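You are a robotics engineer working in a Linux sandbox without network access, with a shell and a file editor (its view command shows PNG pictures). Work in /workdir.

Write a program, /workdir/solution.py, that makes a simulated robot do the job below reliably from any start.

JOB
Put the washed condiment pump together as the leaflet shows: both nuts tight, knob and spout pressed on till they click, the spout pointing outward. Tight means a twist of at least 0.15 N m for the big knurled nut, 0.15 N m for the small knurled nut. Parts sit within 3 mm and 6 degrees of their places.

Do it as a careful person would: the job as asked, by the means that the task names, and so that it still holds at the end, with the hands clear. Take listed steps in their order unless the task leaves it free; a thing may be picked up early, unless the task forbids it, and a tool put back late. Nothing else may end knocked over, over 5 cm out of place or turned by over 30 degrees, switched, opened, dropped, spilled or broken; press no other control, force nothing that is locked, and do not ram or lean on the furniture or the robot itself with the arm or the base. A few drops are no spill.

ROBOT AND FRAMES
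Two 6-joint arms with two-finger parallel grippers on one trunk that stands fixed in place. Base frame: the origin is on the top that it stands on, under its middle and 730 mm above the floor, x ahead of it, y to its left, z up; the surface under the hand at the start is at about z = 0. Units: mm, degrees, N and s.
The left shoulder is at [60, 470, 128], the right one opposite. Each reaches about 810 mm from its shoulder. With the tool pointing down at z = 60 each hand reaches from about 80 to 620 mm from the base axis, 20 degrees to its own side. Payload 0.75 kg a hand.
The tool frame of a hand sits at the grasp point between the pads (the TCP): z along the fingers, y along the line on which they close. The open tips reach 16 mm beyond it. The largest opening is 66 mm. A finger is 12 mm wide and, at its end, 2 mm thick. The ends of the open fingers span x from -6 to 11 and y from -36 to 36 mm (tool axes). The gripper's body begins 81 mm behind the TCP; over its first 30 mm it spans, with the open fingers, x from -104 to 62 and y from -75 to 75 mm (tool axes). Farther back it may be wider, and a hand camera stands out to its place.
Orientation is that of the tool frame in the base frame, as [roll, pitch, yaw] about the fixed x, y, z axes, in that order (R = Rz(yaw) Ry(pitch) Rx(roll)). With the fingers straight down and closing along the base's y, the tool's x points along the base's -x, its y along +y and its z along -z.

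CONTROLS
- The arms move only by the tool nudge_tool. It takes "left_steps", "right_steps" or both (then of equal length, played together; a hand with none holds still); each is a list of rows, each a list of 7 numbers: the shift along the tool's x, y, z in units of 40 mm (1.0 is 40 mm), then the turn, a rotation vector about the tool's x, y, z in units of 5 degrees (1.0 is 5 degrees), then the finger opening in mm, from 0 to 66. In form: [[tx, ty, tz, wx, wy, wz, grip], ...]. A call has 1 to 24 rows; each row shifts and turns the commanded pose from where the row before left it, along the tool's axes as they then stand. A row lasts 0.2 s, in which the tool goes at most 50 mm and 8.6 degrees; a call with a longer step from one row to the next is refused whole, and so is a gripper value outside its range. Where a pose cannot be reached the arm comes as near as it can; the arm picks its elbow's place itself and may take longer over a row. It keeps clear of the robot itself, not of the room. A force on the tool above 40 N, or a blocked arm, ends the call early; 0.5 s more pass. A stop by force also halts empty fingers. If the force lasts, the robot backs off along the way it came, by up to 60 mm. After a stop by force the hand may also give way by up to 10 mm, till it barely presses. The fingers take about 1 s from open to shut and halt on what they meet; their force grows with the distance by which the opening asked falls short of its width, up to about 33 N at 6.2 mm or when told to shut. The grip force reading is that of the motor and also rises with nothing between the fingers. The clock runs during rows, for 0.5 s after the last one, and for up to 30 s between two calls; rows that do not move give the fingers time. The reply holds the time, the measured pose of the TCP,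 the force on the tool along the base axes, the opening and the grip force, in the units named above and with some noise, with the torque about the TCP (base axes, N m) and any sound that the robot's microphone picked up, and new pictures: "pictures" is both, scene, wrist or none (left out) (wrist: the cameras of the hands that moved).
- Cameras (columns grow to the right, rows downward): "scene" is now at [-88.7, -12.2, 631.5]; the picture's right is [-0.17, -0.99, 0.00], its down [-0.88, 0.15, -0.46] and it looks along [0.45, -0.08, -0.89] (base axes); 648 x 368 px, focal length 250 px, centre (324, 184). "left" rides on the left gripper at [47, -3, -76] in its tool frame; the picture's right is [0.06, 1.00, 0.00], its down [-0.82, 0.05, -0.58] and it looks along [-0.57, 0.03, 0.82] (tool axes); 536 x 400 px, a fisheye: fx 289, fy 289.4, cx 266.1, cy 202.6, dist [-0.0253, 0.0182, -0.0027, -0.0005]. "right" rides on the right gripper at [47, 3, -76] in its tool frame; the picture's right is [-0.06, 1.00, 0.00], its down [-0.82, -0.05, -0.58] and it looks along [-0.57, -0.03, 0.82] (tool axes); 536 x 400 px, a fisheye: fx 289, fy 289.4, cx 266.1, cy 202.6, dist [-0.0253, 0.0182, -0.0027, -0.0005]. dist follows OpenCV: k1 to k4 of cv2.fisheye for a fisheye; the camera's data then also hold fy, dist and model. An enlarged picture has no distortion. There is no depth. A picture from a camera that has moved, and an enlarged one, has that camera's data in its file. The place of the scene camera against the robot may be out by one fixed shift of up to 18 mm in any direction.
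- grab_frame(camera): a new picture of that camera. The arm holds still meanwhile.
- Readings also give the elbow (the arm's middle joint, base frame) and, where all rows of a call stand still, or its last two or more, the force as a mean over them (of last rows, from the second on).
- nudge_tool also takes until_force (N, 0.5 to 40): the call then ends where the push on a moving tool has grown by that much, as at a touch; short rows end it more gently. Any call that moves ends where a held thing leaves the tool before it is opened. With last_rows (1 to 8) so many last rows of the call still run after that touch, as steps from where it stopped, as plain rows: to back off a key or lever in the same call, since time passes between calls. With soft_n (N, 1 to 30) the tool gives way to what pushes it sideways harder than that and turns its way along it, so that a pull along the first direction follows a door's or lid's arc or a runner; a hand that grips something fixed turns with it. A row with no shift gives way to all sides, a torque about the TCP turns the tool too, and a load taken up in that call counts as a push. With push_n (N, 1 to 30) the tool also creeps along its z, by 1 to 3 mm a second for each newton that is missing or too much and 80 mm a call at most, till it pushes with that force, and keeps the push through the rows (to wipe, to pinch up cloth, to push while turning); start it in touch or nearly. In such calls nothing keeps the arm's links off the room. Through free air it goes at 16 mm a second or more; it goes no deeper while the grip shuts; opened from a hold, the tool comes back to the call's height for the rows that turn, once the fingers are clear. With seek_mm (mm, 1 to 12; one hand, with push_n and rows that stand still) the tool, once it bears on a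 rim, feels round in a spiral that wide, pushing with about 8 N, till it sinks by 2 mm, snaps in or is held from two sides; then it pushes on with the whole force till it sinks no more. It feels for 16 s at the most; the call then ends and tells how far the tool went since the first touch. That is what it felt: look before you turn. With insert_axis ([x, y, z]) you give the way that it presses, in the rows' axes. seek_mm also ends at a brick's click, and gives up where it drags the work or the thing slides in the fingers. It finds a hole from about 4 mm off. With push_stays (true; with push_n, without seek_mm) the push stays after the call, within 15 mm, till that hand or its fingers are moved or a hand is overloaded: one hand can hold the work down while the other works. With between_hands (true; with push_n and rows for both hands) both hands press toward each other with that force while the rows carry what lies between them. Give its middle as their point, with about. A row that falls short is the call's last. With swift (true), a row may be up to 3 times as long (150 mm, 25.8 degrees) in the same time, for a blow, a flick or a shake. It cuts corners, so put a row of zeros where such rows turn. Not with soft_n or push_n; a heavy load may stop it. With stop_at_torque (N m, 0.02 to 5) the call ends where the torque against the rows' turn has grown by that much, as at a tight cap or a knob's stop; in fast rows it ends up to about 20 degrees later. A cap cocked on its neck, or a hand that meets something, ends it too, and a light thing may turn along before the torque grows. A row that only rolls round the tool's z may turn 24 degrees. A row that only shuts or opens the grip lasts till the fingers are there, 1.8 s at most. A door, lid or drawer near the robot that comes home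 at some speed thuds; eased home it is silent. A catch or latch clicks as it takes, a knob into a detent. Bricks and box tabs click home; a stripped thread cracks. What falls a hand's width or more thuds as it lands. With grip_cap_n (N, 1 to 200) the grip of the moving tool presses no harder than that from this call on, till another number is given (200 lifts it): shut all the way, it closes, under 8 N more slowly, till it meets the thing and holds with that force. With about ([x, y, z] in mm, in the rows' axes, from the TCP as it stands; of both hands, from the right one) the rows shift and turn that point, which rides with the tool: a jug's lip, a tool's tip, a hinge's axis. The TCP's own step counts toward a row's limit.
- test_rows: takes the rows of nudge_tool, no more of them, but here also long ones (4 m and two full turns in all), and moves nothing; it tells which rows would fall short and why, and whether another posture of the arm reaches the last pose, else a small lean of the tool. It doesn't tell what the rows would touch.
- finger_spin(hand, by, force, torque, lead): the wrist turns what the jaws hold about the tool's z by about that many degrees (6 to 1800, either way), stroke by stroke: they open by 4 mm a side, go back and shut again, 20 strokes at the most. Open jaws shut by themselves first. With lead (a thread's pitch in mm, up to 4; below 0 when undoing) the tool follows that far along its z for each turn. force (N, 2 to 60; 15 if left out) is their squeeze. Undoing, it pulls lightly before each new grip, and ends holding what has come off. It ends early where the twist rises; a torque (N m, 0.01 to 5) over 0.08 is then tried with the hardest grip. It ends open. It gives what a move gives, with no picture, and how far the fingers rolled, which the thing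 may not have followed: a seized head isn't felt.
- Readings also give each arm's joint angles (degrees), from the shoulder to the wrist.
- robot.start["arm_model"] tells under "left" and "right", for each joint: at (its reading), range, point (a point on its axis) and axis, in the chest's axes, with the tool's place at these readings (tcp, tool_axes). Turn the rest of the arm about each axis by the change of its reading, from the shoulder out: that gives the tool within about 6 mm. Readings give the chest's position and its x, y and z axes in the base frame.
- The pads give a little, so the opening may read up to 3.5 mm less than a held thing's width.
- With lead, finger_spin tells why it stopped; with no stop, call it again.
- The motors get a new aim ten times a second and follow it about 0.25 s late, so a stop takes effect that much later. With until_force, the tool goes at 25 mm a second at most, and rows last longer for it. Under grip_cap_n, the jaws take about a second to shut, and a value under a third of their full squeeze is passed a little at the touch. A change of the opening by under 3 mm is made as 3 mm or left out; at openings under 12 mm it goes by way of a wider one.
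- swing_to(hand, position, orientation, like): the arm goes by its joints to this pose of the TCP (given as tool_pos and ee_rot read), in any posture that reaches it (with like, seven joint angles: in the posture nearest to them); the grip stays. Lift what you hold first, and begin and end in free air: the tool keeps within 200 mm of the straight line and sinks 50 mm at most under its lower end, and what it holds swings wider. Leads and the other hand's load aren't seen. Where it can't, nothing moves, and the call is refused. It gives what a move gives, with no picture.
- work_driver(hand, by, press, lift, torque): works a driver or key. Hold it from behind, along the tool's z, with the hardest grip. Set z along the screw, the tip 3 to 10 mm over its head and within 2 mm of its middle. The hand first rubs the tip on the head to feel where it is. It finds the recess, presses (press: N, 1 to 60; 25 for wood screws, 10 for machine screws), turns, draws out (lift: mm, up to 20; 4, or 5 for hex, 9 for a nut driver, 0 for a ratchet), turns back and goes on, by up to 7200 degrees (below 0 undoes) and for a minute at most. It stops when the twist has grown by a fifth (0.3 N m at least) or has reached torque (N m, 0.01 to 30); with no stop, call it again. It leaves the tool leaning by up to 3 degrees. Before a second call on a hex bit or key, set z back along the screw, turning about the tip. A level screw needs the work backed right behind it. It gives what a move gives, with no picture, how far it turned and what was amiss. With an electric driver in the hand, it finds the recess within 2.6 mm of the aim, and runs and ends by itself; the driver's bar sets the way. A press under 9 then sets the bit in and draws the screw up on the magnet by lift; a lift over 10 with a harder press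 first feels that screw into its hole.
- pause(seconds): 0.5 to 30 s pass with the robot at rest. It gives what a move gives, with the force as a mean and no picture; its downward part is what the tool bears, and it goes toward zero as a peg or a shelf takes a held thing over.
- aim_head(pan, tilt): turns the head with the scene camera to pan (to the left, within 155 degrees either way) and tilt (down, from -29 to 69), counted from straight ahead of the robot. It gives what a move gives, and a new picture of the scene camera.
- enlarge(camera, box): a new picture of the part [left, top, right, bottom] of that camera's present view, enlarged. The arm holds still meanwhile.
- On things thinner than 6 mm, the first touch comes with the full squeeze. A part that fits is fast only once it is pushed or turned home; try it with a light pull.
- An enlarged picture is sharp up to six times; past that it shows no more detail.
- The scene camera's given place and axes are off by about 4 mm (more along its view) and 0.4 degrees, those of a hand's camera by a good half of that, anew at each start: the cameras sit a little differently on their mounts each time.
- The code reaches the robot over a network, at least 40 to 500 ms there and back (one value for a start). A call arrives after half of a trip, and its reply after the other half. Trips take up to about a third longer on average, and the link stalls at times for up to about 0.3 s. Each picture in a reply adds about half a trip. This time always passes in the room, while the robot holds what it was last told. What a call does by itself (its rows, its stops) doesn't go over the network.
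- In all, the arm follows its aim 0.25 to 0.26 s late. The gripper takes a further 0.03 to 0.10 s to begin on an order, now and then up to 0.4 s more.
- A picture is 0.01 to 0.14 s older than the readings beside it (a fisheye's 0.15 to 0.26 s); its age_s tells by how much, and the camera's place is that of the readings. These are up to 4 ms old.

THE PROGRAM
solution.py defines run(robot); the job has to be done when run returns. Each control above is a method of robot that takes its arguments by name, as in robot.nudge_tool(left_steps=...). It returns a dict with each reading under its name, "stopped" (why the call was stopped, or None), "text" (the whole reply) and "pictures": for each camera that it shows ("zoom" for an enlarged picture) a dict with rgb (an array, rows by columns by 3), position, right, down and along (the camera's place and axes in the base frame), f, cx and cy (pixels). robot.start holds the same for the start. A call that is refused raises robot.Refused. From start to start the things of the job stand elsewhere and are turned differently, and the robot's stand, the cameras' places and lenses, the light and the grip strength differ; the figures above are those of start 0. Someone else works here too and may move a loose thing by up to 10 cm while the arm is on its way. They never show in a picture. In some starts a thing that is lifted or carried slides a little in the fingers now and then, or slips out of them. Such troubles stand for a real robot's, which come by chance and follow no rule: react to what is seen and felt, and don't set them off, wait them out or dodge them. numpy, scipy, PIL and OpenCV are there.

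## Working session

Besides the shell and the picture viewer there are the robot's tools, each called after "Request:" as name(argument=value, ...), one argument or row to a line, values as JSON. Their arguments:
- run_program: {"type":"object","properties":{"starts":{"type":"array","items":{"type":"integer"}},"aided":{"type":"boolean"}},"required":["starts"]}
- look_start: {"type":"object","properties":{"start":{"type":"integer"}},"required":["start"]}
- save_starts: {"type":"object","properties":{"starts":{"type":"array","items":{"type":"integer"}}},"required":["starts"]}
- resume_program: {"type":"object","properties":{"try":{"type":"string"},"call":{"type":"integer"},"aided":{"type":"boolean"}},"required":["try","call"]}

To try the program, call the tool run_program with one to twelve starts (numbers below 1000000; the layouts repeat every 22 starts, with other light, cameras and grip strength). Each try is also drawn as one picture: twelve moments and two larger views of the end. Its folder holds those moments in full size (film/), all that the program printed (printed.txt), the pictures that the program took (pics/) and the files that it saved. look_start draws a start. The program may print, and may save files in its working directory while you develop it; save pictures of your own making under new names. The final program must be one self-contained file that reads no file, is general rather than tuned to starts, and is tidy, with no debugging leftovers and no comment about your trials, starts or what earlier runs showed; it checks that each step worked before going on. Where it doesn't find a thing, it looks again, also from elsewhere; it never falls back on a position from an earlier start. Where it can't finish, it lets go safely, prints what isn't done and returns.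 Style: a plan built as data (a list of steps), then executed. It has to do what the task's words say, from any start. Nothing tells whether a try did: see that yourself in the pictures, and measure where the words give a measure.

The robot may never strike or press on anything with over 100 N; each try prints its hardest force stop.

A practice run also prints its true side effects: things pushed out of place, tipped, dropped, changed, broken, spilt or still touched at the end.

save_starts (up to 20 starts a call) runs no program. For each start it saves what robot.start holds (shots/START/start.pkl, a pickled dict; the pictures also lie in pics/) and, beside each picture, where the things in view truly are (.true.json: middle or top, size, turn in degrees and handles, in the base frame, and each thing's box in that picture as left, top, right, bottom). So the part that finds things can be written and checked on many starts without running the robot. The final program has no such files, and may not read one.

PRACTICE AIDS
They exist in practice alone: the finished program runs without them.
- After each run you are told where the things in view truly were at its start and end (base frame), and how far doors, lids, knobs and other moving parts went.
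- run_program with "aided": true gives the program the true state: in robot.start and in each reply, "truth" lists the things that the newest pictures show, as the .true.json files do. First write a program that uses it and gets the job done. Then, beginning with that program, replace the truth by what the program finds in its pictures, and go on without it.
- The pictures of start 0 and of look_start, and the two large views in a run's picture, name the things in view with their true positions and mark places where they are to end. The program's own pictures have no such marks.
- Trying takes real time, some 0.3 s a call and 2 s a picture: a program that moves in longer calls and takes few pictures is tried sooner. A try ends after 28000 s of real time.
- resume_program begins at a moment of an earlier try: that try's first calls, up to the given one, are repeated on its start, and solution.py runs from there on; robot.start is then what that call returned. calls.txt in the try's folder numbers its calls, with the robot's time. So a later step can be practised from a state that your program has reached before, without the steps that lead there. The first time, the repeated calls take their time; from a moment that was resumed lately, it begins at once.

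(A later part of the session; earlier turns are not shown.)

```bash
cd /workdir; cat src/65_grasps.py
```

```text
# ---------------------------------------------------------------------------
# Choosing grasps and routes.
# ---------------------------------------------------------------------------

Grip = namedtuple("Grip", "width heights spins tilts lean place fee", defaults=[np.eye(4), 0.0])
Grip.__doc__ = """How a part is held: across this width, at one of these heights on its axis (the first
is best), turned by one of the spins round that axis and tilted about the jaws' line, best by lean.
A spare grip has an axis of its own, at a place in the part, and serves only to move it on the table."""
ROUND, WIDE, ANY = tuple(range(0, 360, 15)), tuple(range(-60, 61, 10)), tuple(range(-180, 180, 10))
GRIPS = {
    "inlet ball": Grip(19, (10.5, 12), ROUND, WIDE, 10),
    "outlet ball": Grip(14, (9, 10), ROUND, WIDE, 10),
    "spring": Grip(28, (48, 42, 53), ROUND, ANY, 15),
    "plunger": Grip(11.8, (72, 82, 62, 50, 38, 30), ROUND, ANY, 15),
    "cover plate": Grip(58, (4, 8), (0, 180), WIDE, 0),
    "big nut": Grip(47, (11, 14, 7), ROUND, ANY, 15),
    "small nut": Grip(33, (9.5, 11.5, 7, 4.5, 2.5), ROUND, ANY, 15),
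    "spout": Grip(29, (20, 14, 26, 9), ROUND + (82, 98, 262, 278), ANY, 15),
    "first collar": Grip(24, (10, 12, 7.5), ROUND, ANY, 15),
    "second collar": Grip(24, (10, 12, 7.5), ROUND, ANY, 15),
    "knob": Grip(37.6, (19, 22, 15), ROUND, ANY, 15),
}
SPARE_GRIPS = {"spout": [Grip(36, (0,), (0, 180), ANY, 0, frame(18 * Z, turn(X * 90)), 1.0),
                         Grip(10.8, (30, 38), ROUND, ANY, 90, frame(26.6 * Z, turn(Y * 82.7)), 3.0)]}
UNSYMMETRIC = ("cover plate", "spout")
REVERSIBLE = ("spring", "first collar", "second collar")
TWO_FACED = (*REVERSIBLE, "small nut", "cover plate")
BITE = 6.0
PINCH = PAD + (TIP - BITE) * Z
BACK_OFF = 55.0
RELAY, SEAT_FEE = 5.5, 0.5
Choice = namedtuple("Choice", "cost arm thing grasp width opening goal", defaults=[None] * 6)
NO_CHOICE = Choice(np.inf)


def cheapest(choices):
    return min([NO_CHOICE, *choices], key=lambda choice: choice.cost)


def jaw_opening(width, gap):
    return int(min(width + 2 * gap, WIDEST))


@functools.lru_cache(maxsize=None)
def grasps(name):
    """The tool's poses in the part's frame, by height, tilt and spin; their costs; the heights' widths."""
    main, cloud = GRIPS[name], KINDS[name].thing.beads()
    rows = [(grip, *pair) for grip in [main, *SPARE_GRIPS.get(name, ())] for pair in enumerate(grip.heights)]
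    costs = np.full((len(rows), len(main.tilts), len(main.spins)), np.inf)
    poses = np.tile(np.eye(4), (*costs.shape, 1, 1))
    for i, (grip, rank, height) in enumerate(rows):
        for (j, tilt), (k, spin) in itertools.product(enumerate(grip.tilts), enumerate(grip.spins)):
            T = poses[i, j, k] = grip.place @ frame(height * Z, pointing(spin, tilt)) @ frame(-PINCH)
            jutting = cloud[np.abs(apply(inverse(T), cloud)[:, 1]) > grip.width / 2 + 1]
            room = min(hand_room(T, jaw_opening(grip.width, gap), jutting) for gap in (0, 4, 8))
            costs[i, j, k] = grip.fee + 0.7 * rank + (min(abs(tilt - grip.lean), 70) / 25) ** 2 + cramp(room + 1)
    return poses, costs, [grip.width for grip, _, _ in rows]


def cramp(room):
    """The cost of having so few mm to spare."""
    return np.where(room < 0, np.inf, np.clip(1 - room / 6, 0, 1) ** 2 * 3)


def strain(q):
    """The cost of postures: a stretched elbow, a straight wrist and a rolled forearm serve badly."""
    cost = (np.maximum(75 - q[..., 2], 0) / 15) ** 2 + (np.maximum(40 - q[..., 4], 0) / 12) ** 2 \
        + (q[..., 3] / 70) ** 2 + (np.maximum(np.abs(q[..., 5]) - 130, 0) / 30) ** 2
    return np.nan_to_num(cost, nan=np.inf, posinf=np.inf)


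def backed(T, mm):
    return T @ frame(-mm * Z)


def rate(arm, thing, bench, gap, rise=25.0, beads=None, lenience=0.0):
    """What each grasp of a thing costs where it is. Without beads, only the floor is heeded."""
    poses, costs, widths = grasps(thing.name)
    poses, openings = thing.T @ poses, [jaw_opening(width, gap) for width in widths]
    lifted = frame(rise * Z) @ poses
    q = arm.postures(poses)
    costs = costs + np.maximum(strain(q), 0.5 * strain(arm.postures(lifted)))
    costs[~np.isfinite(strain(arm.postures(backed(poses, 30))))] = np.inf
    costs += cramp((np.min([arm.own_room(T) for T in (poses, lifted, backed(poses, 40))], axis=0) + 6) / 6 + lenience)
    for i, viable in enumerate(np.isfinite(costs)):
        costs[i, viable] += cramp(2 * floor_room(poses[i, viable], openings[i], bench) + lenience)
    if beads is not None:
        tree = cKDTree(beads)
        near = beads[norm(beads - thing.middle, axis=1) < 330]
        stages = poses, lifted, backed(poses, BACK_OFF), backed(poses, BACK_OFF / 2)
        for index in zip(*np.nonzero(np.isfinite(costs))):
            room = forearm_room(arm, q[index], tree)
            for T in stages:
                if room + lenience >= 0:
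                    room = min(room, hand_room(T[index], openings[index[0]], near))
            costs[index] += cramp(room + lenience)
    return costs


def best_pair(name, here, there):
    """The cheapest grasp that serves in two places: its cost, its index, and its spin's index there."""
    spins = np.broadcast_to(np.arange(here.shape[2]), here.shape)
    if name not in UNSYMMETRIC:
        there, spins = there.min(2, keepdims=True), np.broadcast_to(there.argmin(2)[..., None], here.shape)
    total = here + there - np.nan_to_num(grasps(name)[1], posinf=0)
    index = np.unravel_index(np.argmin(total), total.shape)
    return total[index], index, spins[index]


def turned_over(thing):
    return thing.at(thing.T @ about(thing.centre, turn(X * 180)))


class Planner:
    """spent: the tool's poses in which the present part has been taken to no avail. lenience: by how
    many mm the room that the hand wants round it has been cut, for want of any other way."""

    def __init__(self, arms, bench):
        self.arms, self.bench = arms, bench
        self.start_afresh()

    def start_afresh(self):
        self.spent, self.lenience = [], 0.0

    def picks(self, arm, thing):
        """Ways to take a thing up: (thing, gap beside the fingers, costs of its grasps)."""
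        beads, found = self.bench.beads(thing.name), []
        for end in [thing] + [turned_over(thing)] * int(thing.name in REVERSIBLE and abs(thing.axis[2]) < 0.5):
            poses = end.T @ grasps(thing.name)[0]
            way = np.minimum(np.nan_to_num(np.abs(arm.postures(poses) - arm.q)[..., 3:].sum(-1)) / 30, 1.5)
            again = sum(norm((poses - T)[..., :3, :] * (1, 1, 1, 0.01), axis=(-2, -1)) < 0.8 for T in self.spent)
            for gap, extra in ((8, 0), (4, 1.5), (2, 3))[:2 + bool(self.lenience)]:
                costs = rate(arm, end, self.bench, gap, 25, beads, self.lenience) + extra + way + 4 * again
                found.append((end, gap, costs))
        return [pick for pick in found if np.isfinite(pick[2]).any()]

    @staticmethod
    def choose(arm, picks, goal, there, extra=0.0):
        choices = []
        for thing, gap, here in picks:
            cost, index, spin = best_pair(thing.name, here, there)
            poses, _, widths = grasps(thing.name)
            spun, width = goal.T @ poses[(*index[:2], spin)] @ inverse(poses[index]), widths[index[0]]
            choices.append(Choice(cost + extra, arm, thing, poses[index], width, jaw_opening(width, gap), spun))
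        return cheapest(choices)

    def free_spots(self, name):
        """Places on the table with room all round, that both arms reach."""
        spots = np.array(list(itertools.product(range(120, 330, 30), range(-330, 100, 30), [0])), float)
        beads = np.concatenate([self.bench.beads(name)] + [self.bench.things[board].beads() for board in BOARDS
                                                           if board in self.bench.things])
        room = cKDTree(beads[beads[:, 2] < 140, :2]).query(spots[:, :2])[0]
        reach = norm((spots - self.arms[0].chain.shoulder)[:, :2], axis=1)
        merit = np.minimum(room, 110) - 0.25 * np.abs(reach - 430)
        spots, merit, chosen = spots[room > 60], merit[room > 60], []
        for spot in spots[np.argsort(-merit)]:
            if all(norm(spot - other) > 70 for other in chosen):
                chosen.append(spot)
        return chosen[:4]

    def rests(self, thing):
        return [resting(thing, R, spot) for spot in self.free_spots(thing.name) for R in KINDS[thing.name].steady]

    def relay(self, name, picks, at_seat, beads):
        """The best way to set a part down elsewhere, from where it can go on to its seat."""
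        main, rests = self.arms[0], self.rests(self.bench.things[name])
        tables = [rate(main, rest, self.bench, 6) + RELAY + angle_between(rest.axis, Z) / 60 for rest in rests]
        onward = [best_pair(name, table, at_seat)[0] for table in tables]
        by_way = np.min([at_seat + np.inf] + [table + cost for table, cost in zip(tables, onward)], axis=0)
        onward = [min(cost, best_pair(name, table, by_way)[0]) for table, cost in zip(tables, onward)]

        def transfer(arm, rest, cost, beads=None):
            if beads is not None and np.isfinite(cost):
                cost = max(cost, min(best_pair(name, rate(main, rest, self.bench, 6, beads=beads), there)[0] + RELAY
                                     for there in (at_seat, by_way)))
            return self.choose(arm, picks[arm], rest, rate(arm, rest, self.bench, 6, beads=beads), cost)

        ways = [(arm, *pair) for arm in picks for pair in zip(rests, onward) if picks[arm] and np.isfinite(pair[1])]
        ways.sort(key=lambda way: transfer(*way).cost)
        return cheapest(transfer(*way, beads) for way in ways[:6])

    def carry(self, arm, goals, gap, rise=25.0, fee=0.0):
        """The best way to bring what an arm holds to one of some poses, each dearer than the last by a fee."""
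        name, beads = arm.held.name, self.bench.beads()
        poses, costs, _ = grasps(name)
        apart = norm((poses - inverse(arm.held.T))[..., :3, :] * (1, 1, 1, 0.03), axis=(-2, -1)) + 9 * np.isinf(costs)
        picks = [(arm.load, gap, np.where(apart == apart.min(), costs, np.inf))]

        def to(k, beads=None):
            goal = arm.held.at(goals[k])
            return self.choose(arm, picks, goal, rate(arm, goal, self.bench, gap, rise, beads, 3.0), k * fee)

        return cheapest(to(k, beads) for k in sorted(range(len(goals)), key=lambda k: to(k).cost)[:4])

    def plan(self, name, seats, rise):
        """How to take a part up so as to bring it to one of its seats, or first to a better place on
        the table. Returns the choice and whether its goal is a seat."""
        main, thing, beads = self.arms[0], self.bench.things[name], self.bench.beads(name)
        at_seat = np.min([rate(main, thing.at(seat), self.bench, 4, rise, beads, self.lenience) + k * SEAT_FEE
                          for k, seat in enumerate(seats)], axis=0)
        at_seat[len(GRIPS[name].heights):] = np.inf
        picks = {main: self.picks(main, thing)}
        choice = direct = self.choose(main, picks[main], thing.at(seats[0]), at_seat)
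        if direct.cost > 2 * RELAY:
            picks.update({arm: self.picks(arm, thing) for arm in self.arms[1:]})
            choice = cheapest([direct, self.relay(name, picks, at_seat, beads)])
        return choice, choice is direct

    def easiest(self, arm, poses, spare, rise=0.0, fees=0.0):
        """Which of some poses the arm takes most easily, with so many mm to spare, and rises from."""
        beads, poses = self.bench.beads(), np.array(poses)
        q = arm.postures(poses)
        costs = np.maximum(strain(q), strain(arm.postures(frame(rise * Z) @ poses))) + fees
        costs += np.nan_to_num(np.abs(q - arm.q).sum(-1)) / 100
        costs += cramp(np.array([hand_room(T, round(arm.grip), beads) for T in poses]) - spare)
        costs += cramp(arm.own_room(poses) / 4)
        if costs.min() == np.inf:
            raise Setback("the arm does not reach there")
        return np.argmin(costs)

    def route(self, arm, goal):
        """Joint angles along a way to a posture that keeps the hand and its load clear of everything."""
        beads = self.bench.beads()
        tree = cKDTree(beads)

        def room(q):
            T = arm.pose_at(q)
            rooms = [hand_room(T, round(arm.grip if arm.held is None else arm.width), beads),
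                     floor_room(T, round(WIDEST), self.bench), forearm_room(arm, q, tree), arm.own_room(T) + 5]
            if arm.held is not None:
                load = arm.held.moved(T).beads()
                rooms += [tree.query(load)[0].min() - 4, (load[:, 2] - self.bench.floor(load)).min()]
            return min(rooms)

        def slack(q):
            """The room beyond what is wanted: 25 mm, but less near the ends if they are cramped."""
            return room(q) - min(25, *(spare - 1 + 0.2 * norm(arm.pose_at(q)[:3, 3] - end) for end, spare in needs))

        begin, way, best = arm.q, None, -18
        needs = [(arm.pose_at(q)[:3, 3], room(q)) for q in (begin, goal)]
        for corners in detours(arm, begin, goal) if needs[1][1] > -7 else ():
            legs = list(zip(corners, corners[1:]))
            least = 0
            for q in (q for leg in legs for q in arm.sweep(*leg, 12.0)):
                least = min(least, slack(q))
                if least <= best:
                    break
            path = [q for leg in legs for q in arm.sweep(*leg)]
            if least > best and arm.may_follow(path):
                way, best = path, least
            if best == 0:
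                break
        if way is None:
            raise Setback("there is no clear way for the arm")
        return way


def detours(arm, begin, goal):
    """Chains of postures from one to another, the shortest first: the hand may first go straight up,
    and the arm may rise, fold, and keep the hand's slant or not."""
    lifted = arm.postures(shifted(arm.pose_at(begin), 45 * Z))
    yield [begin, goal]
    ways = itertools.product((0, 5, 10, 16, 24, 34), (0, 12, 25), (0, 8), (0, 1))
    for rise, fold, lift, keep in sorted(ways, key=sum):
        offset, first = vec(0, -rise - fold, fold, 0, keep * rise, 0), [begin, lifted] if lift else [begin]
        corners = first + [first[-1] + offset, goal + offset] * bool(rise + fold) + [goal]
        if len(corners) > 2 and rise >= keep and arm.chain.room(np.array(corners)).min() >= 1:
            yield corners


def resting(thing, R, spot):
    """The thing in this rotation, lying on the level of a spot with its middle over it."""
    middle = R @ thing.centre
    return thing.at(frame(spot - (*middle[:2], (thing.cloud @ R.T)[:, 2].min()), R))
```

```bash
cd /workdir; cat src/80_hands.py
```

```text
# ---------------------------------------------------------------------------
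# Handling parts.
# ---------------------------------------------------------------------------

Entry = namedtuple("Entry", "on mouth lead side tilts yaw", defaults=[0])
Entry.__doc__ = """A narrow place on a part's way in: its point lead has to meet the point mouth of
another part, and go over it (side 1) or into it (-1). The tilts are tried in turn; with none, the
place is wide enough to go straight through. The part is turned by yaw against the body."""
PARKING = vec(330, 480, 290)
LOOKOUTS = [vec(x, y, 0) for y in (-220, -10, -420, 170) for x in (420, 220)]
TOUR = [((300, 190, 290), 0, 0), ((330, 130, 250), 80, 0), ((300, 40, 230), 150, 15), ((270, 250, 230), -60, 20)]


class Hands:
    """Moves the two arms about the bench, and takes up, sets down and inserts parts."""

    def __init__(self, link, bench):
        self.link, self.bench = link, bench
        self.arms = [Arm(link, "right"), Arm(link, "left")]
        self.main = self.arms[0]
        self.eyes = Eyes(link, bench)
        self.planner = Planner(self.arms, bench)
        self.calibrated = []

    @staticmethod
    def parking(arm):
        return frame(PARKING * (1, np.sign(arm.chain.shoulder[1]), 1), DOWN)

    def wake(self, arm):
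        """Raises an arm from wherever it starts and swings it aside."""
        arm.grip = WIDEST
        arm.play([shifted(arm.aim, max(0, PARKING[2] - arm.aim[2, 3]) * Z)])
        arm.swing(self.parking(arm))

    def park(self, arm):
        if norm(difference(arm.tool, self.parking(arm))[:3]) > 60:
            self.move(arm, self.parking(arm))

    def move(self, arm, T):
        goal = arm.postures(T)
        if np.isnan(goal).any():
            raise Setback("the arm does not reach there")
        arm.anchor()
        arm.follow(self.planner.route(arm, goal))
        arm.anchor()

    def go(self, arm, T):
        """Takes an arm to a pose, with the other one out of its way."""
        self.park(self.arms[arm is self.main])
        if arm not in self.calibrated:
            self.calibrate(arm)
        self.move(arm, T)

    def calibrate(self, arm):
        """Shows the bench to an arm's camera from several sides."""
        side, sure = np.sign(arm.chain.shoulder[1]), False
        for spot, yaw, tilt in TOUR:
            self.move(arm, frame(vec(*spot) * (1, side, 1), pointing(yaw * -side, -tilt)))
            sure |= arm.calibrate(arm.view(), self.bench.others(), [arm.fingers], (0,) if sure else range(-6, 7, 3))
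        if not sure:
            raise Setback(f"the {arm.side} hand's camera does not make out the bench")
        self.calibrated.append(arm)

    def look_at(self, arm, point, mm, slants=(0,), yaws=every(30)):
        """Takes a hand's camera to so far from a point, at one of these slants from the vertical."""
        if arm.held is None:
            arm.grip = WIDEST
        poses = []
        for yaw, slant, extra in itertools.product(yaws, slants, (0, -12)):
            eye = point + mm * turn(Z * yaw) @ turn(Y * -slant) @ Z
            T = frame(R=pointing(yaw, slant - extra - 20))
            poses.append(shifted(T, eye - apply(T @ arm.mount, 0 * Z)))
        self.go(arm, poses[self.planner.easiest(arm, poses, 8)])

    def hunt(self, names):
        """Looks for lost things: where they last were, from the head, and all over the bench."""
        bench = self.bench
        last = [bench.things[name].middle * (1, 1, 0) for name in bench.lost(names) if name in bench.things]
        for sure, spot in itertools.product((0.5, 0.35), last + [None] + LOOKOUTS):
            if not bench.lost(names):
                return
            if spot is None:
                for arm in self.arms:
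                    self.park(arm)
                self.eyes.review(self.eyes.overview()[1], [], bench.lost(names), sure)
                continue
            try:
                self.look_at(self.main, spot, 290, (10, 25, 40))
            except Setback:
                continue
            self.eyes.review(self.eyes.take_bearings(self.main), self.eyes.hiders(self.main), bench.lost(names), sure)
        if bench.lost(names):
            raise Impasse(f"the {bench.lost(names)[0]} is nowhere to be seen")

    def inspect(self, name):
        """Has the nearer hand take a close look at a loose part."""
        middle = self.bench.things[name].middle
        arm = min(self.arms, key=lambda arm: norm(arm.chain.shoulder - middle))
        self.look_at(arm, middle, 180, (0, 15, 30))
        self.eyes.see(arm, name, 3.0, self.eyes.take_bearings(arm))

    def approach(self, choice):
        """Brings the hand before a part and looks for it there. Returns the pose in which to grasp
        it, or None if it does not lie as was thought."""
        arm, thing = choice.arm, choice.thing
        arm.grip = choice.opening
        self.planner.spent.append(thing.T @ choice.grasp)
        poses = [backed(thing.T @ choice.grasp, mm) for mm in (BACK_OFF, 40, 30)]
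        self.go(arm, next((T for T in poses if np.isfinite(arm.postures(T)).all() and arm.own_room(T) > 0), poses[-1]))
        view = self.eyes.take_bearings(arm)
        self.eyes.review(view, [arm.fingers])
        found = self.eyes.see(arm, thing.name, 2.0, view)
        if thing.name in TWO_FACED and found.axis @ thing.axis < 0:
            found = turned_over(found)
            self.bench.put(found)
        T = carried(thing, found) @ thing.T @ choice.grasp
        change = difference(T, thing.T @ choice.grasp)
        if norm(change[:3]) < 7 and norm(change[3:]) < 8:
            return T
        self.planner.spent.pop()
        return None

    def pick(self, choice, T):
        """Takes a part up, with the tool in this pose."""
        arm, name = choice.arm, choice.thing.name
        arm.glide(backed(T, 14))
        self.eyes.take_bearings(arm)
        T = carried(self.bench.things[name], self.eyes.see(arm, name, 1.0)) @ T
        arm.glide(backed(T, 3), 5)
        arm.settle(T, mm=0.8, tries=3)
        arm.set_grip(0)
        if not -4 < arm.width - choice.width < 3:
            arm.set_grip(choice.opening)
            self.bench.doubted.add(name)
            raise Setback(f"the fingers did not close on the {name}")
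        centring = frame(-Y * apply(inverse(arm.tool) @ T, PINCH)[1])
        arm.held = self.bench.things.pop(name).moved(centring @ inverse(arm.tool))
        arm.glide(shifted(arm.tool, 25 * Z))
        self.eyes.see_load(arm, fresh=True)

    @staticmethod
    def tool_for(arm, goal, lead=0 * Z, tool=None):
        """The tool's pose that brings the held part's point lead to a pose."""
        tool = arm.tool if tool is None else tool
        load = arm.held.moved(tool)
        R = goal[:3, :3] @ load.T[:3, :3].T if load.name in UNSYMMETRIC else turn_onto(load.axis, goal[:3, 2])
        return frame(goal[:3, 3] + R @ (tool[:3, 3] - apply(load.T, lead)), R @ tool[:3, :3])

    def let_go(self, arm, opening):
        load, arm.held = arm.load, None
        self.bench.put(load)
        arm.set_grip(opening)
        arm.back_off(BACK_OFF)

    def put_down(self, choice, look=True):
        arm = choice.arm
        self.go(arm, shifted(self.tool_for(arm, choice.goal, tool=choice.goal @ choice.grasp), 25 * Z))
        self.eyes.take_bearings(arm)
        if look:
            self.eyes.see_load(arm)
        T = self.tool_for(arm, choice.goal)
        arm.glide(shifted(T, 4 * Z))
        arm.glide(shifted(T, -1 * Z), 2.5, learn=0)
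        self.let_go(arm, choice.opening)

    def set_aside(self, arm):
        """Lays what an arm holds on a free spot of the table."""
        choice = self.planner.carry(arm, [shifted(rest.T, 3 * Z) for rest in self.planner.rests(arm.held)], 6)
        if choice is NO_CHOICE:
            raise Setback(f"there is no room to set the {arm.held.name} down")
        self.put_down(choice, look=False)

    def withdraw(self, arm):
        """Lifts a hand clear of what it was at, and finds out whether it has lost its load."""
        if arm.held is None and arm.width > 5:
            arm.set_grip(max(arm.grip, arm.width + 10 * (arm.grip == 0)))
        else:
            arm.rest()
        if arm.held is not None and arm.width < 5:
            load, arm.held = arm.load, None
            self.bench.put(resting(load, KINDS[load.name].steady[0], load.middle * (1, 1, 0)))
            self.bench.doubted.add(load.name)
        own = np.concatenate([thing.beads() for thing in self.eyes.hiders(arm)])
        beads = self.bench.beads()
        near = beads[cKDTree(own[:, :2]).query(beads[:, :2])[0] < 20]
        rise = near[:, 2].max(initial=BOARD_TOP) + 15 - own[:, 2].min()
        if rise > 0 and arm.held is None:
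            arm.back_off(min(rise, BACK_OFF))
        elif rise > 0:
            arm.glide(shifted(arm.tool, rise * Z), learn=0)

    def mouth(self, entry):
        """Where and how turned a part has to enter."""
        body = self.bench.things["body"].T
        return frame(apply(self.bench.things[entry.on].T, entry.mouth), body[:3, :3] @ turn(Z * entry.yaw))

    def offset(self, arm, entry):
        return apply(arm.load.T, entry.lead) - self.mouth(entry)[:3, 3]

    def look_in(self, arm, entry, lean=0.3):
        """Finds the pump and the held part in one picture."""
        view = self.eyes.see_pump(arm)
        if entry.on != "body":
            self.eyes.see_fitted(arm, view, entry.on, spread(0.1, 0.1, 0.1, lean, lean, 0.01))
        self.eyes.see_load(arm, view)
        return view

    def over(self, arm, entry, height, aside=0.0, tilt=0.0):
        """The tool's pose with the held part over a mouth, and set off and dipped toward the camera."""
        mouth, near = self.mouth(entry), unit(arm.tool[:3, 0] * (1, 1, 0))
        goal = frame(mouth[:3, 3] + height * Z + aside * near, turn(np.cross(Z, near) * tilt) @ mouth[:3, :3])
        return self.tool_for(arm, goal, entry.lead)

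    def enter(self, arm, entry):
        """Gets the held part past a narrow place. Tilted, its low edge passes the rim first, is drawn
        against it, and so leads the rest in. Each attempt allows for how the last ones have missed."""
        swivel, allowance = 0.6 if arm.held.name == "cover plate" else 0.1, 0 * Z
        if not entry.tilts:
            self.look_in(arm, entry)
            arm.glide(self.over(arm, entry, 3), 5)
            arm.settle(self.over(arm, entry, 0), apply(arm.held.T, entry.lead), 1.2, swivel)
            return
        side_on = unit(arm.camera_at(arm.q)[:3, 3] - apply(arm.load.T, entry.lead))[2] < SIDE_ON
        for attempt, tilt in zip(range(9), itertools.cycle(entry.tilts)):
            aside = min(1.3 + side_on + 0.3 * attempt, 3) * entry.side * bool(tilt)
            arm.glide(self.over(arm, entry, 9, aside, tilt), 6)
            self.look_in(arm, entry)
            hover = self.over(arm, entry, 4, aside, tilt)
            arm.glide(hover, 2)
            arm.settle(hover, apply(arm.held.T, entry.lead), 0.7, swivel, 2)
            way = ((-1.5, aside, tilt), (-2.5, -0.8 * aside, tilt), (-4, -0.3 * aside, 0), (-5.5, 0, 0))
            arm.trace([shifted(self.over(arm, entry, *stage), allowance) for stage in way], 4 if tilt else 2)
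            view = self.look_in(arm, entry)
            offset = self.offset(arm, entry)
            if offset[2] < -2.2 and norm(offset[:2]) < 2.5:
                return
            allowance = 0.5 * allowance - 0.6 * np.clip(offset, -2, 2) * (1, 1, 0)
            self.eyes.see_touching(arm, view, entry.lead, self.mouth(entry)[2, 3])
        raise Setback(f"the {arm.held.name} does not go in")
```

```bash
cd /workdir; cat src/90_job.py
```

```text
# ---------------------------------------------------------------------------
# The steps of the job.
# ---------------------------------------------------------------------------

Fitting = namedtuple("Fitting", "post release rest home entries yaws", defaults=[(0,)])
Fitting.__doc__ = """How a part goes in: on which post; at what heights of its foot it is let go, comes
to rest, and is home; past which narrow places; and how it may be turned then, the best way first."""
INTO_BARREL = Entry("body", BARREL + 107 * Z, 0 * Z, -1, (0, 0, 5))
OVER_RISER = Entry("body", RISER + 128 * Z, 0 * Z, 1, (8,))
OVER_ROD = Entry("plunger", 97.5 * Z, 0 * Z, 1, (0, 0, 8))
OVER_BARREL = INTO_BARREL._replace(side=1, tilts=(0, 5))
FITTINGS = {
    "inlet ball": Fitting(BARREL, 106, 18, 18, [INTO_BARREL._replace(tilts=())]),
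    "spring": Fitting(BARREL, 68, 18, 18, [INTO_BARREL]),
    "plunger": Fitting(BARREL, 79, 76.2, 76.2, [INTO_BARREL]),
    "cover plate": Fitting(0 * Z, 87, 85, 85, [OVER_ROD._replace(lead=BARREL, tilts=()),
                                               OVER_RISER._replace(lead=RISER, tilts=(0, 0, 4)),
                                               OVER_BARREL._replace(lead=BARREL, tilts=(0, 0, 4))]),
    "small nut": Fitting(RISER, 101, 99, 93, [OVER_RISER]),
    "big nut": Fitting(BARREL, 100, 99, 93, [OVER_ROD._replace(lead=17 * Z), OVER_BARREL]),
    "outlet ball": Fitting(RISER, 128.5, 117, 117, [OVER_RISER._replace(tilts=())]),
    "spout": Fitting(RISER, 118, 116, 114.5, [OVER_RISER], (0, 40, -40, 80, -80, 120, -120)),
    "first collar": Fitting(BARREL, 116, 114, 114, [OVER_ROD]),
    "second collar": Fitting(BARREL, 131, 129, 129, [OVER_ROD]),
    "knob": Fitting(BARREL, 165, 164.5, 163.5, [OVER_ROD]),
}
SUNKEN = ("inlet ball", "spring", "outlet ball")
PITCH = 2.0
STROKE_START, STROKE = -150, 280  # of the wrist roll
TIGHT = 0.36  # N m as read, which includes the wrist's friction


def stance(yaw, tilt=0.0, point=0 * Z):
    """The pose of a tool that has a point between its finger tips at the origin."""
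    return frame(R=pointing(yaw, tilt)) @ frame(-point - TIP * Z)


def tips_height(name):
    """How high on a nut the finger tips stay when they work it on its post."""
    return GRIPS[name].heights[0] - BITE + 1


class Job:
    """The actions that the plan is made of. Each raises a Setback unless it sees that it has worked."""

    def __init__(self, robot):
        self.link, self.bench = Link(robot), Bench()
        self.hands = Hands(self.link, self.bench)
        self.arm, self.eyes, self.planner = self.hands.main, self.hands.eyes, self.hands.planner
        self.snaps_before = 0

    def place(self, name, height, yaw=0.0):
        return self.bench.in_pump(FITTINGS[name].post + height * Z) @ frame(R=turn(Z * yaw))

    def seats(self, name):
        """The poses in which a part may be let go."""
        return [self.place(name, FITTINGS[name].release, yaw) for yaw in FITTINGS[name].yaws]

    def yaw_of(self, name, T):
        """Which of the ways that a part may be turned comes nearest to a pose."""
        yaw = bearing(T[:3, 0]) - bearing(self.bench.things["body"].T[:3, 0])
        return min(FITTINGS[name].yaws, key=lambda allowed: abs(wrap(allowed - yaw)))

    def assume(self, name, height, yaw=0.0):
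        self.bench.put(KINDS[name].thing.at(self.place(name, height, yaw)))

    def misfit(self, name, height):
        """How far a part lies from its place at this height: a shift and a turn, in the body's axes."""
        thing, place = self.bench.things[name], self.place(name, height)
        return difference(inverse(place) @ carried(thing.at(place), thing) @ place, np.eye(4))

    def find(self, _):
        """Finds the pump's parts, and all that stands near them."""
        for arm in self.hands.arms:
            self.hands.wake(arm)
        self.eyes.survey()
        self.hands.hunt(PARTS)

    def fetch(self, name, rise):
        """Gets a part into the main hand, if need be by way of the table or the other hand."""
        hands = self.hands
        for _ in range(8):
            hands.hunt(["body", name])
            choice, direct = self.planner.plan(name, self.seats(name), rise)
            if choice is NO_CHOICE:
                self.planner.lenience = min(self.planner.lenience + 1, 4)
                hands.inspect(name)
                raise Setback(f"there is little room to take hold of the {name}")
            T = hands.approach(choice)
            if T is not None:
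                hands.pick(choice, T)
                if direct:
                    return
                hands.put_down(choice)
        raise Setback(f"the {name} cannot be got hold of")

    def put_in(self, name):
        """Brings a part to its post, lets it go there, and sees that it has come to rest."""
        hands, arm, fitting = self.hands, self.arm, FITTINGS[name]
        if name not in self.bench.fitted:
            self.snaps_before = self.link.snaps
            first = fitting.entries[0]
            rise = hands.mouth(first)[2, 3] + 20 - fitting.release
            if arm.held is None:
                self.fetch(name, rise)
            hands.hunt(["body"])
            choice = self.planner.carry(arm, self.seats(name), 4, rise, SEAT_FEE)
            if choice is NO_CHOICE:
                raise Setback(f"the {name} cannot be put in as it is held")
            T = hands.tool_for(arm, choice.goal, tool=choice.goal @ choice.grasp)
            beyond = -unit(T[:3, 0] * (1, 1, 0)) * (GRIPS[name].width / 2 + 5) * (name != "cover plate")
            hands.go(arm, shifted(T, rise * Z + beyond))
            self.eyes.take_bearings(arm)
            hands.look_in(arm, first, 1.5)
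            if first.lead[2] or not first.tilts:
                arm.glide(hands.over(arm, first, first.lead[2] + 10))
            yaw = self.yaw_of(name, choice.goal)
            for entry in fitting.entries:
                hands.enter(arm, entry._replace(yaw=yaw))
            arm.glide(hands.tool_for(arm, self.place(name, fitting.release, yaw)), 5, learn=0)
            self.bench.fitted.append(name)
            hands.let_go(arm, choice.opening)
        if self.is_in(name, fitting.rest):
            return
        if name == "small nut" and norm(self.misfit(name, fitting.home)[:3]) < 3:
            self.take_off(name)
            raise Setback(f"the {name} has sunk past the thread, so it is upside down")
        self.bench.fitted.remove(name)
        self.bench.doubted.add(name)
        raise Setback(f"the {name} has not come to rest in its place")

    def take_off(self, name):
        """Lifts an upside-down nut off its post and lays it aside."""
        arm = self.arm
        self.come_down(name, tips_height(name), jaw_opening(GRIPS[name].width, 5), [stance(yaw) for yaw in every(30)])
        arm.set_grip(0)
        self.bench.fitted.remove(name)
        arm.held = turned_over(self.bench.things.pop(name)).moved(inverse(arm.tool))
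        arm.glide(shifted(arm.tool, BACK_OFF * Z), 6, learn=0)
        self.eyes.see_load(arm, fresh=True)
        self.hands.set_aside(arm)

    def is_in(self, name, height):
        """Looks, from up to three sides, whether a part stands in the pump at this height."""
        if name in SUNKEN:
            return self.is_down_the_bore(name, height)
        front, yaw = bearing(-self.arm.tool[:3, 0]), self.yaw_of(name, self.bench.things[name].T)
        doubt = spread(0.3, 0.3, 2, 0.7, 0.7, 2 * (name in UNSYMMETRIC) + 0.01)
        for side in (0, 120, 240):
            self.assume(name, height, yaw)
            if side:
                self.hands.look_at(self.arm, self.bench.things[name].middle, 165, (35,), front + side + vec(0, -30, 30))
            view = self.eyes.see_pump(self.arm, 1.5)
            shows = self.eyes.see_fitted(self.arm, view, name, doubt)
            misfit = self.misfit(name, height)
            if shows and norm(misfit[:3]) < 3 and norm(misfit[3:5]) < 5:
                self.assume(name, height, misfit[5])
                return True
        return False

    def is_down_the_bore(self, name, height):
        """The same for a part that shows from above alone. The spring is too dark there: it must have
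        sunk out of sight, and the plunger's height then tells that it is underneath."""
        self.assume(name, height)
        if name == "spring":
            view = self.eyes.see_pump(self.arm, 1.5)
            stuck = self.bench.things[name].at(self.place(name, FITTINGS[name].release))
            return self.eyes.shows_in_barrel(view, stuck, 0.7) < PLAIN
        for yaws in (every(30), every(30, 180), range(180, 360, 30)):
            self.hands.look_at(self.arm, self.place(name, 128)[:3, 3], 125, yaws=yaws)
            view, ball = self.eyes.see_pump(self.arm, 1.5), self.bench.things[name]
            if is_red(view, ball) if KINDS[name].tone == "red" else self.eyes.shows_in_barrel(view, ball, 2.5) > SURE:
                return True
        return False

    def on(self, name, height, T):
        """A stance of the tool, taken on a fitted part's axis at a height."""
        return shifted(T, apply(self.bench.things[name].T, height * Z))

    def come_down(self, name, height, opening, stances):
        """Takes the tool down to a fitted part in the easiest of some stances, and returns that."""
        arm, rise = self.arm, KINDS[name].thing.cloud[:, 2].max() + 15 - height
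        arm.grip = opening
        fees = [angle_between(T[:3, 2], -Z) / 4 for T in stances]
        T = stances[self.planner.easiest(arm, [self.on(name, height, T) for T in stances], -6, max(rise, 35), fees)]
        self.hands.go(arm, self.on(name, height + rise, T))
        self.eyes.take_bearings(arm)
        self.eyes.see_pump(arm)
        arm.glide(self.on(name, height + 3, T))
        arm.settle(self.on(name, height, T), inverse(T)[:3, 3], 1.0, tries=3)
        return T

    def screw(self, name):
        """Turns a nut down, stroke by stroke, till it is tight. A push keeps the pump from turning along."""
        arm, fitting, opening = self.arm, FITTINGS[name], jaw_opening(GRIPS[name].width, 5)
        tips = tips_height(name)
        self.come_down(name, tips, opening, [stance(yaw) for yaw in every(30)])
        for _ in range(9):
            arm.roll(STROKE_START - arm.q[5])
            self.eyes.see_pump(arm, 1.5)
            arm.settle(self.on(name, tips, stance(bearing(-arm.tool[:3, 0]))), 0 * Z, 0.8, tries=3)
            arm.set_grip(0)
            if abs(arm.width - GRIPS[name].width) > 4:
                raise Setback(f"the fingers did not close on the {name}")
            left = self.misfit(name, fitting.home)[2]
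            arm.bear_down(arm.q, 8)
            stopped = arm.roll(STROKE, 23 if left > PITCH else 6, stop_at_torque=0.12)
            tight = stopped and self.tighten(name)
            self.assume(name, fitting.home + max(left - PITCH * (arm.q[5] - STROKE_START) / 360, 0))
            arm.rest()
            arm.set_grip(opening)
            if tight:
                arm.glide(shifted(arm.tool, 30 * Z))
                if not self.is_in(name, fitting.home):
                    raise Setback(f"the {name} is stuck above its seat")
                return
        raise Setback(f"the {name} does not get tight")

    def tighten(self, name):
        """Twists the gripped nut a little further, and tells whether it resists. The finger tips must
        not have slid down onto the cover plate, whose friction would feel the same."""
        arm, high_readings = self.arm, 0
        plate = self.place(name, FITTINGS[name].home)[2, 3]
        arm.bear_down(arm.q, 10)
        for _ in range(14):
            arm.roll(2)
            if apply(arm.tool, TIP * Z)[2] < plate + 1.5:
                break
            twist = arm.reading("moment")[2]
            high_readings += twist > TIGHT
            if high_readings == 2 or twist > TIGHT + 0.12:
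                return True
        return False

    def point_outward(self, name):
        """Turns the spout till it points away from the barrel."""
        arm, rest, opening = self.arm, FITTINGS[name].rest, jaw_opening(GRIPS[name].width, 6)
        for near_enough in (1.5, 1.5, 1.5, 2, 2.5, 3):
            T = self.bench.things[name].T
            yaws = bearing(T[:3, 0]) + vec(0, 180)
            self.hands.look_at(arm, apply(T, (20, 0, 30)), 150, (10,), np.add.outer(yaws, (0, -20, 20)).ravel())
            if not self.eyes.see_fitted(arm, self.eyes.see_pump(arm), name, spread(0.2, 0.2, 0.5, 0.3, 0.3, 2)):
                raise Setback(f"the {name} does not show")
            astray = self.misfit(name, rest)[5]
            self.assume(name, rest, astray)
            if abs(astray) < near_enough:
                return
            stances = [stance(bearing(self.bench.things[name].T[:3, 0]) + yaw) for yaw in (0, 180)]
            rolls = arm.postures(np.array([self.on(name, 18, T) for T in stances]))[:, 5] + astray
            self.come_down(name, 18, opening, [T for T, roll in zip(stances, rolls) if not abs(roll) > 160])
            arm.set_grip(0)
            arm.roll(astray, max(1.5, abs(astray) / 20))
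            arm.set_grip(opening)
            self.assume(name, rest)
            arm.glide(shifted(arm.tool, 35 * Z))
        raise Setback(f"the {name} does not stay pointing outward")

    def press(self, name):
        """Presses on a part with the shut fingers, harder and harder, till it clicks."""
        arm, fitting = self.arm, FITTINGS[name]
        top = apply(KINDS[name].thing.T, KINDS[name].thing.shapes[0].high * Z)[2]
        if self.link.snaps == self.snaps_before:
            stances = [stance(yaw, tilt, EDGE if tilt else PAD) for yaw in every(30) for tilt in (0, 15, 30)]
            q = arm.postures(self.on(name, top, self.come_down(name, top + 3, 0, stances)))
            for newtons in range(6, 37, 3):
                arm.bear_down(q, newtons)
                if self.link.snaps > self.snaps_before or arm.reading("ft_force")[2] > 33:
                    break
            arm.bear_down(q, 3)
            arm.glide(shifted(arm.tool, 35 * Z), learn=0)
            arm.set_grip(WIDEST)
        if self.link.snaps == self.snaps_before:
            raise Setback(f"the {name} has not clicked")
        if not self.is_in(name, fitting.home) or abs(self.misfit(name, fitting.home)[5]) > 6:
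            raise Setback(f"the {name} does not sit as it should")

    def stand_clear(self, _):
        for arm in self.hands.arms:
            self.hands.park(arm)

    def recover(self, keep):
        """Gets the hands clear after a setback. The main hand may keep its load for another try."""
        for arm in self.hands.calibrated:
            self.hands.withdraw(arm)
            if arm.held is not None and not (keep and arm is self.arm):
                self.hands.hunt(["body"])
                self.hands.set_aside(arm)

    def carry_out(self, step):
        self.planner.start_afresh()
        for attempt in range(TRIES):
            try:
                if attempt:
                    self.recover(keep=attempt % 2)
                return step.action(self, step.part)
            except MISHAPS as mishap:
                print(f"{step.words}: {mishap}")
        raise Impasse(f"{TRIES} tries have failed")

    def give_up(self):
        """Lets go of everything as safely as can be, and takes the hands away."""
        for ending in (lambda: self.recover(keep=False),) * 2 + (lambda: self.stand_clear(None),):
            with contextlib.suppress(Impasse, *MISHAPS):
                ending()


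# ---------------------------------------------------------------------------
# The plan, in the leaflet's order.
# ---------------------------------------------------------------------------

TRIES = 10
Step = namedtuple("Step", "words action part")
PLAN = [
    Step("find the parts", Job.find, None),
    Step("put the inlet ball into the barrel", Job.put_in, "inlet ball"),
    Step("put the spring into the barrel", Job.put_in, "spring"),
    Step("put the plunger into the barrel", Job.put_in, "plunger"),
    Step("lay the cover plate on", Job.put_in, "cover plate"),
    Step("put the small nut on the riser", Job.put_in, "small nut"),
    Step("tighten the small nut", Job.screw, "small nut"),
    Step("put the big nut on the barrel", Job.put_in, "big nut"),
    Step("tighten the big nut", Job.screw, "big nut"),
    Step("put the outlet ball into the riser", Job.put_in, "outlet ball"),
    Step("put the spout on the riser", Job.put_in, "spout"),
    Step("point the spout outward", Job.point_outward, "spout"),
    Step("press the spout on", Job.press, "spout"),
    Step("put the first collar on the rod", Job.put_in, "first collar"),
    Step("put the second collar on the rod", Job.put_in, "second collar"),
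    Step("put the knob on the rod", Job.put_in, "knob"),
    Step("press the knob on", Job.press, "knob"),
    Step("take the hands away", Job.stand_clear, None),
]


def run(robot):
    job = Job(robot)
    for number, step in enumerate(PLAN):
        try:
            job.carry_out(step)
        except Impasse as impasse:
            job.give_up()
            print(f"Gave up: {impasse}. Not done:", "; ".join(step.words for step in PLAN[number:]))
            return
    print("The pump is put together.")
```

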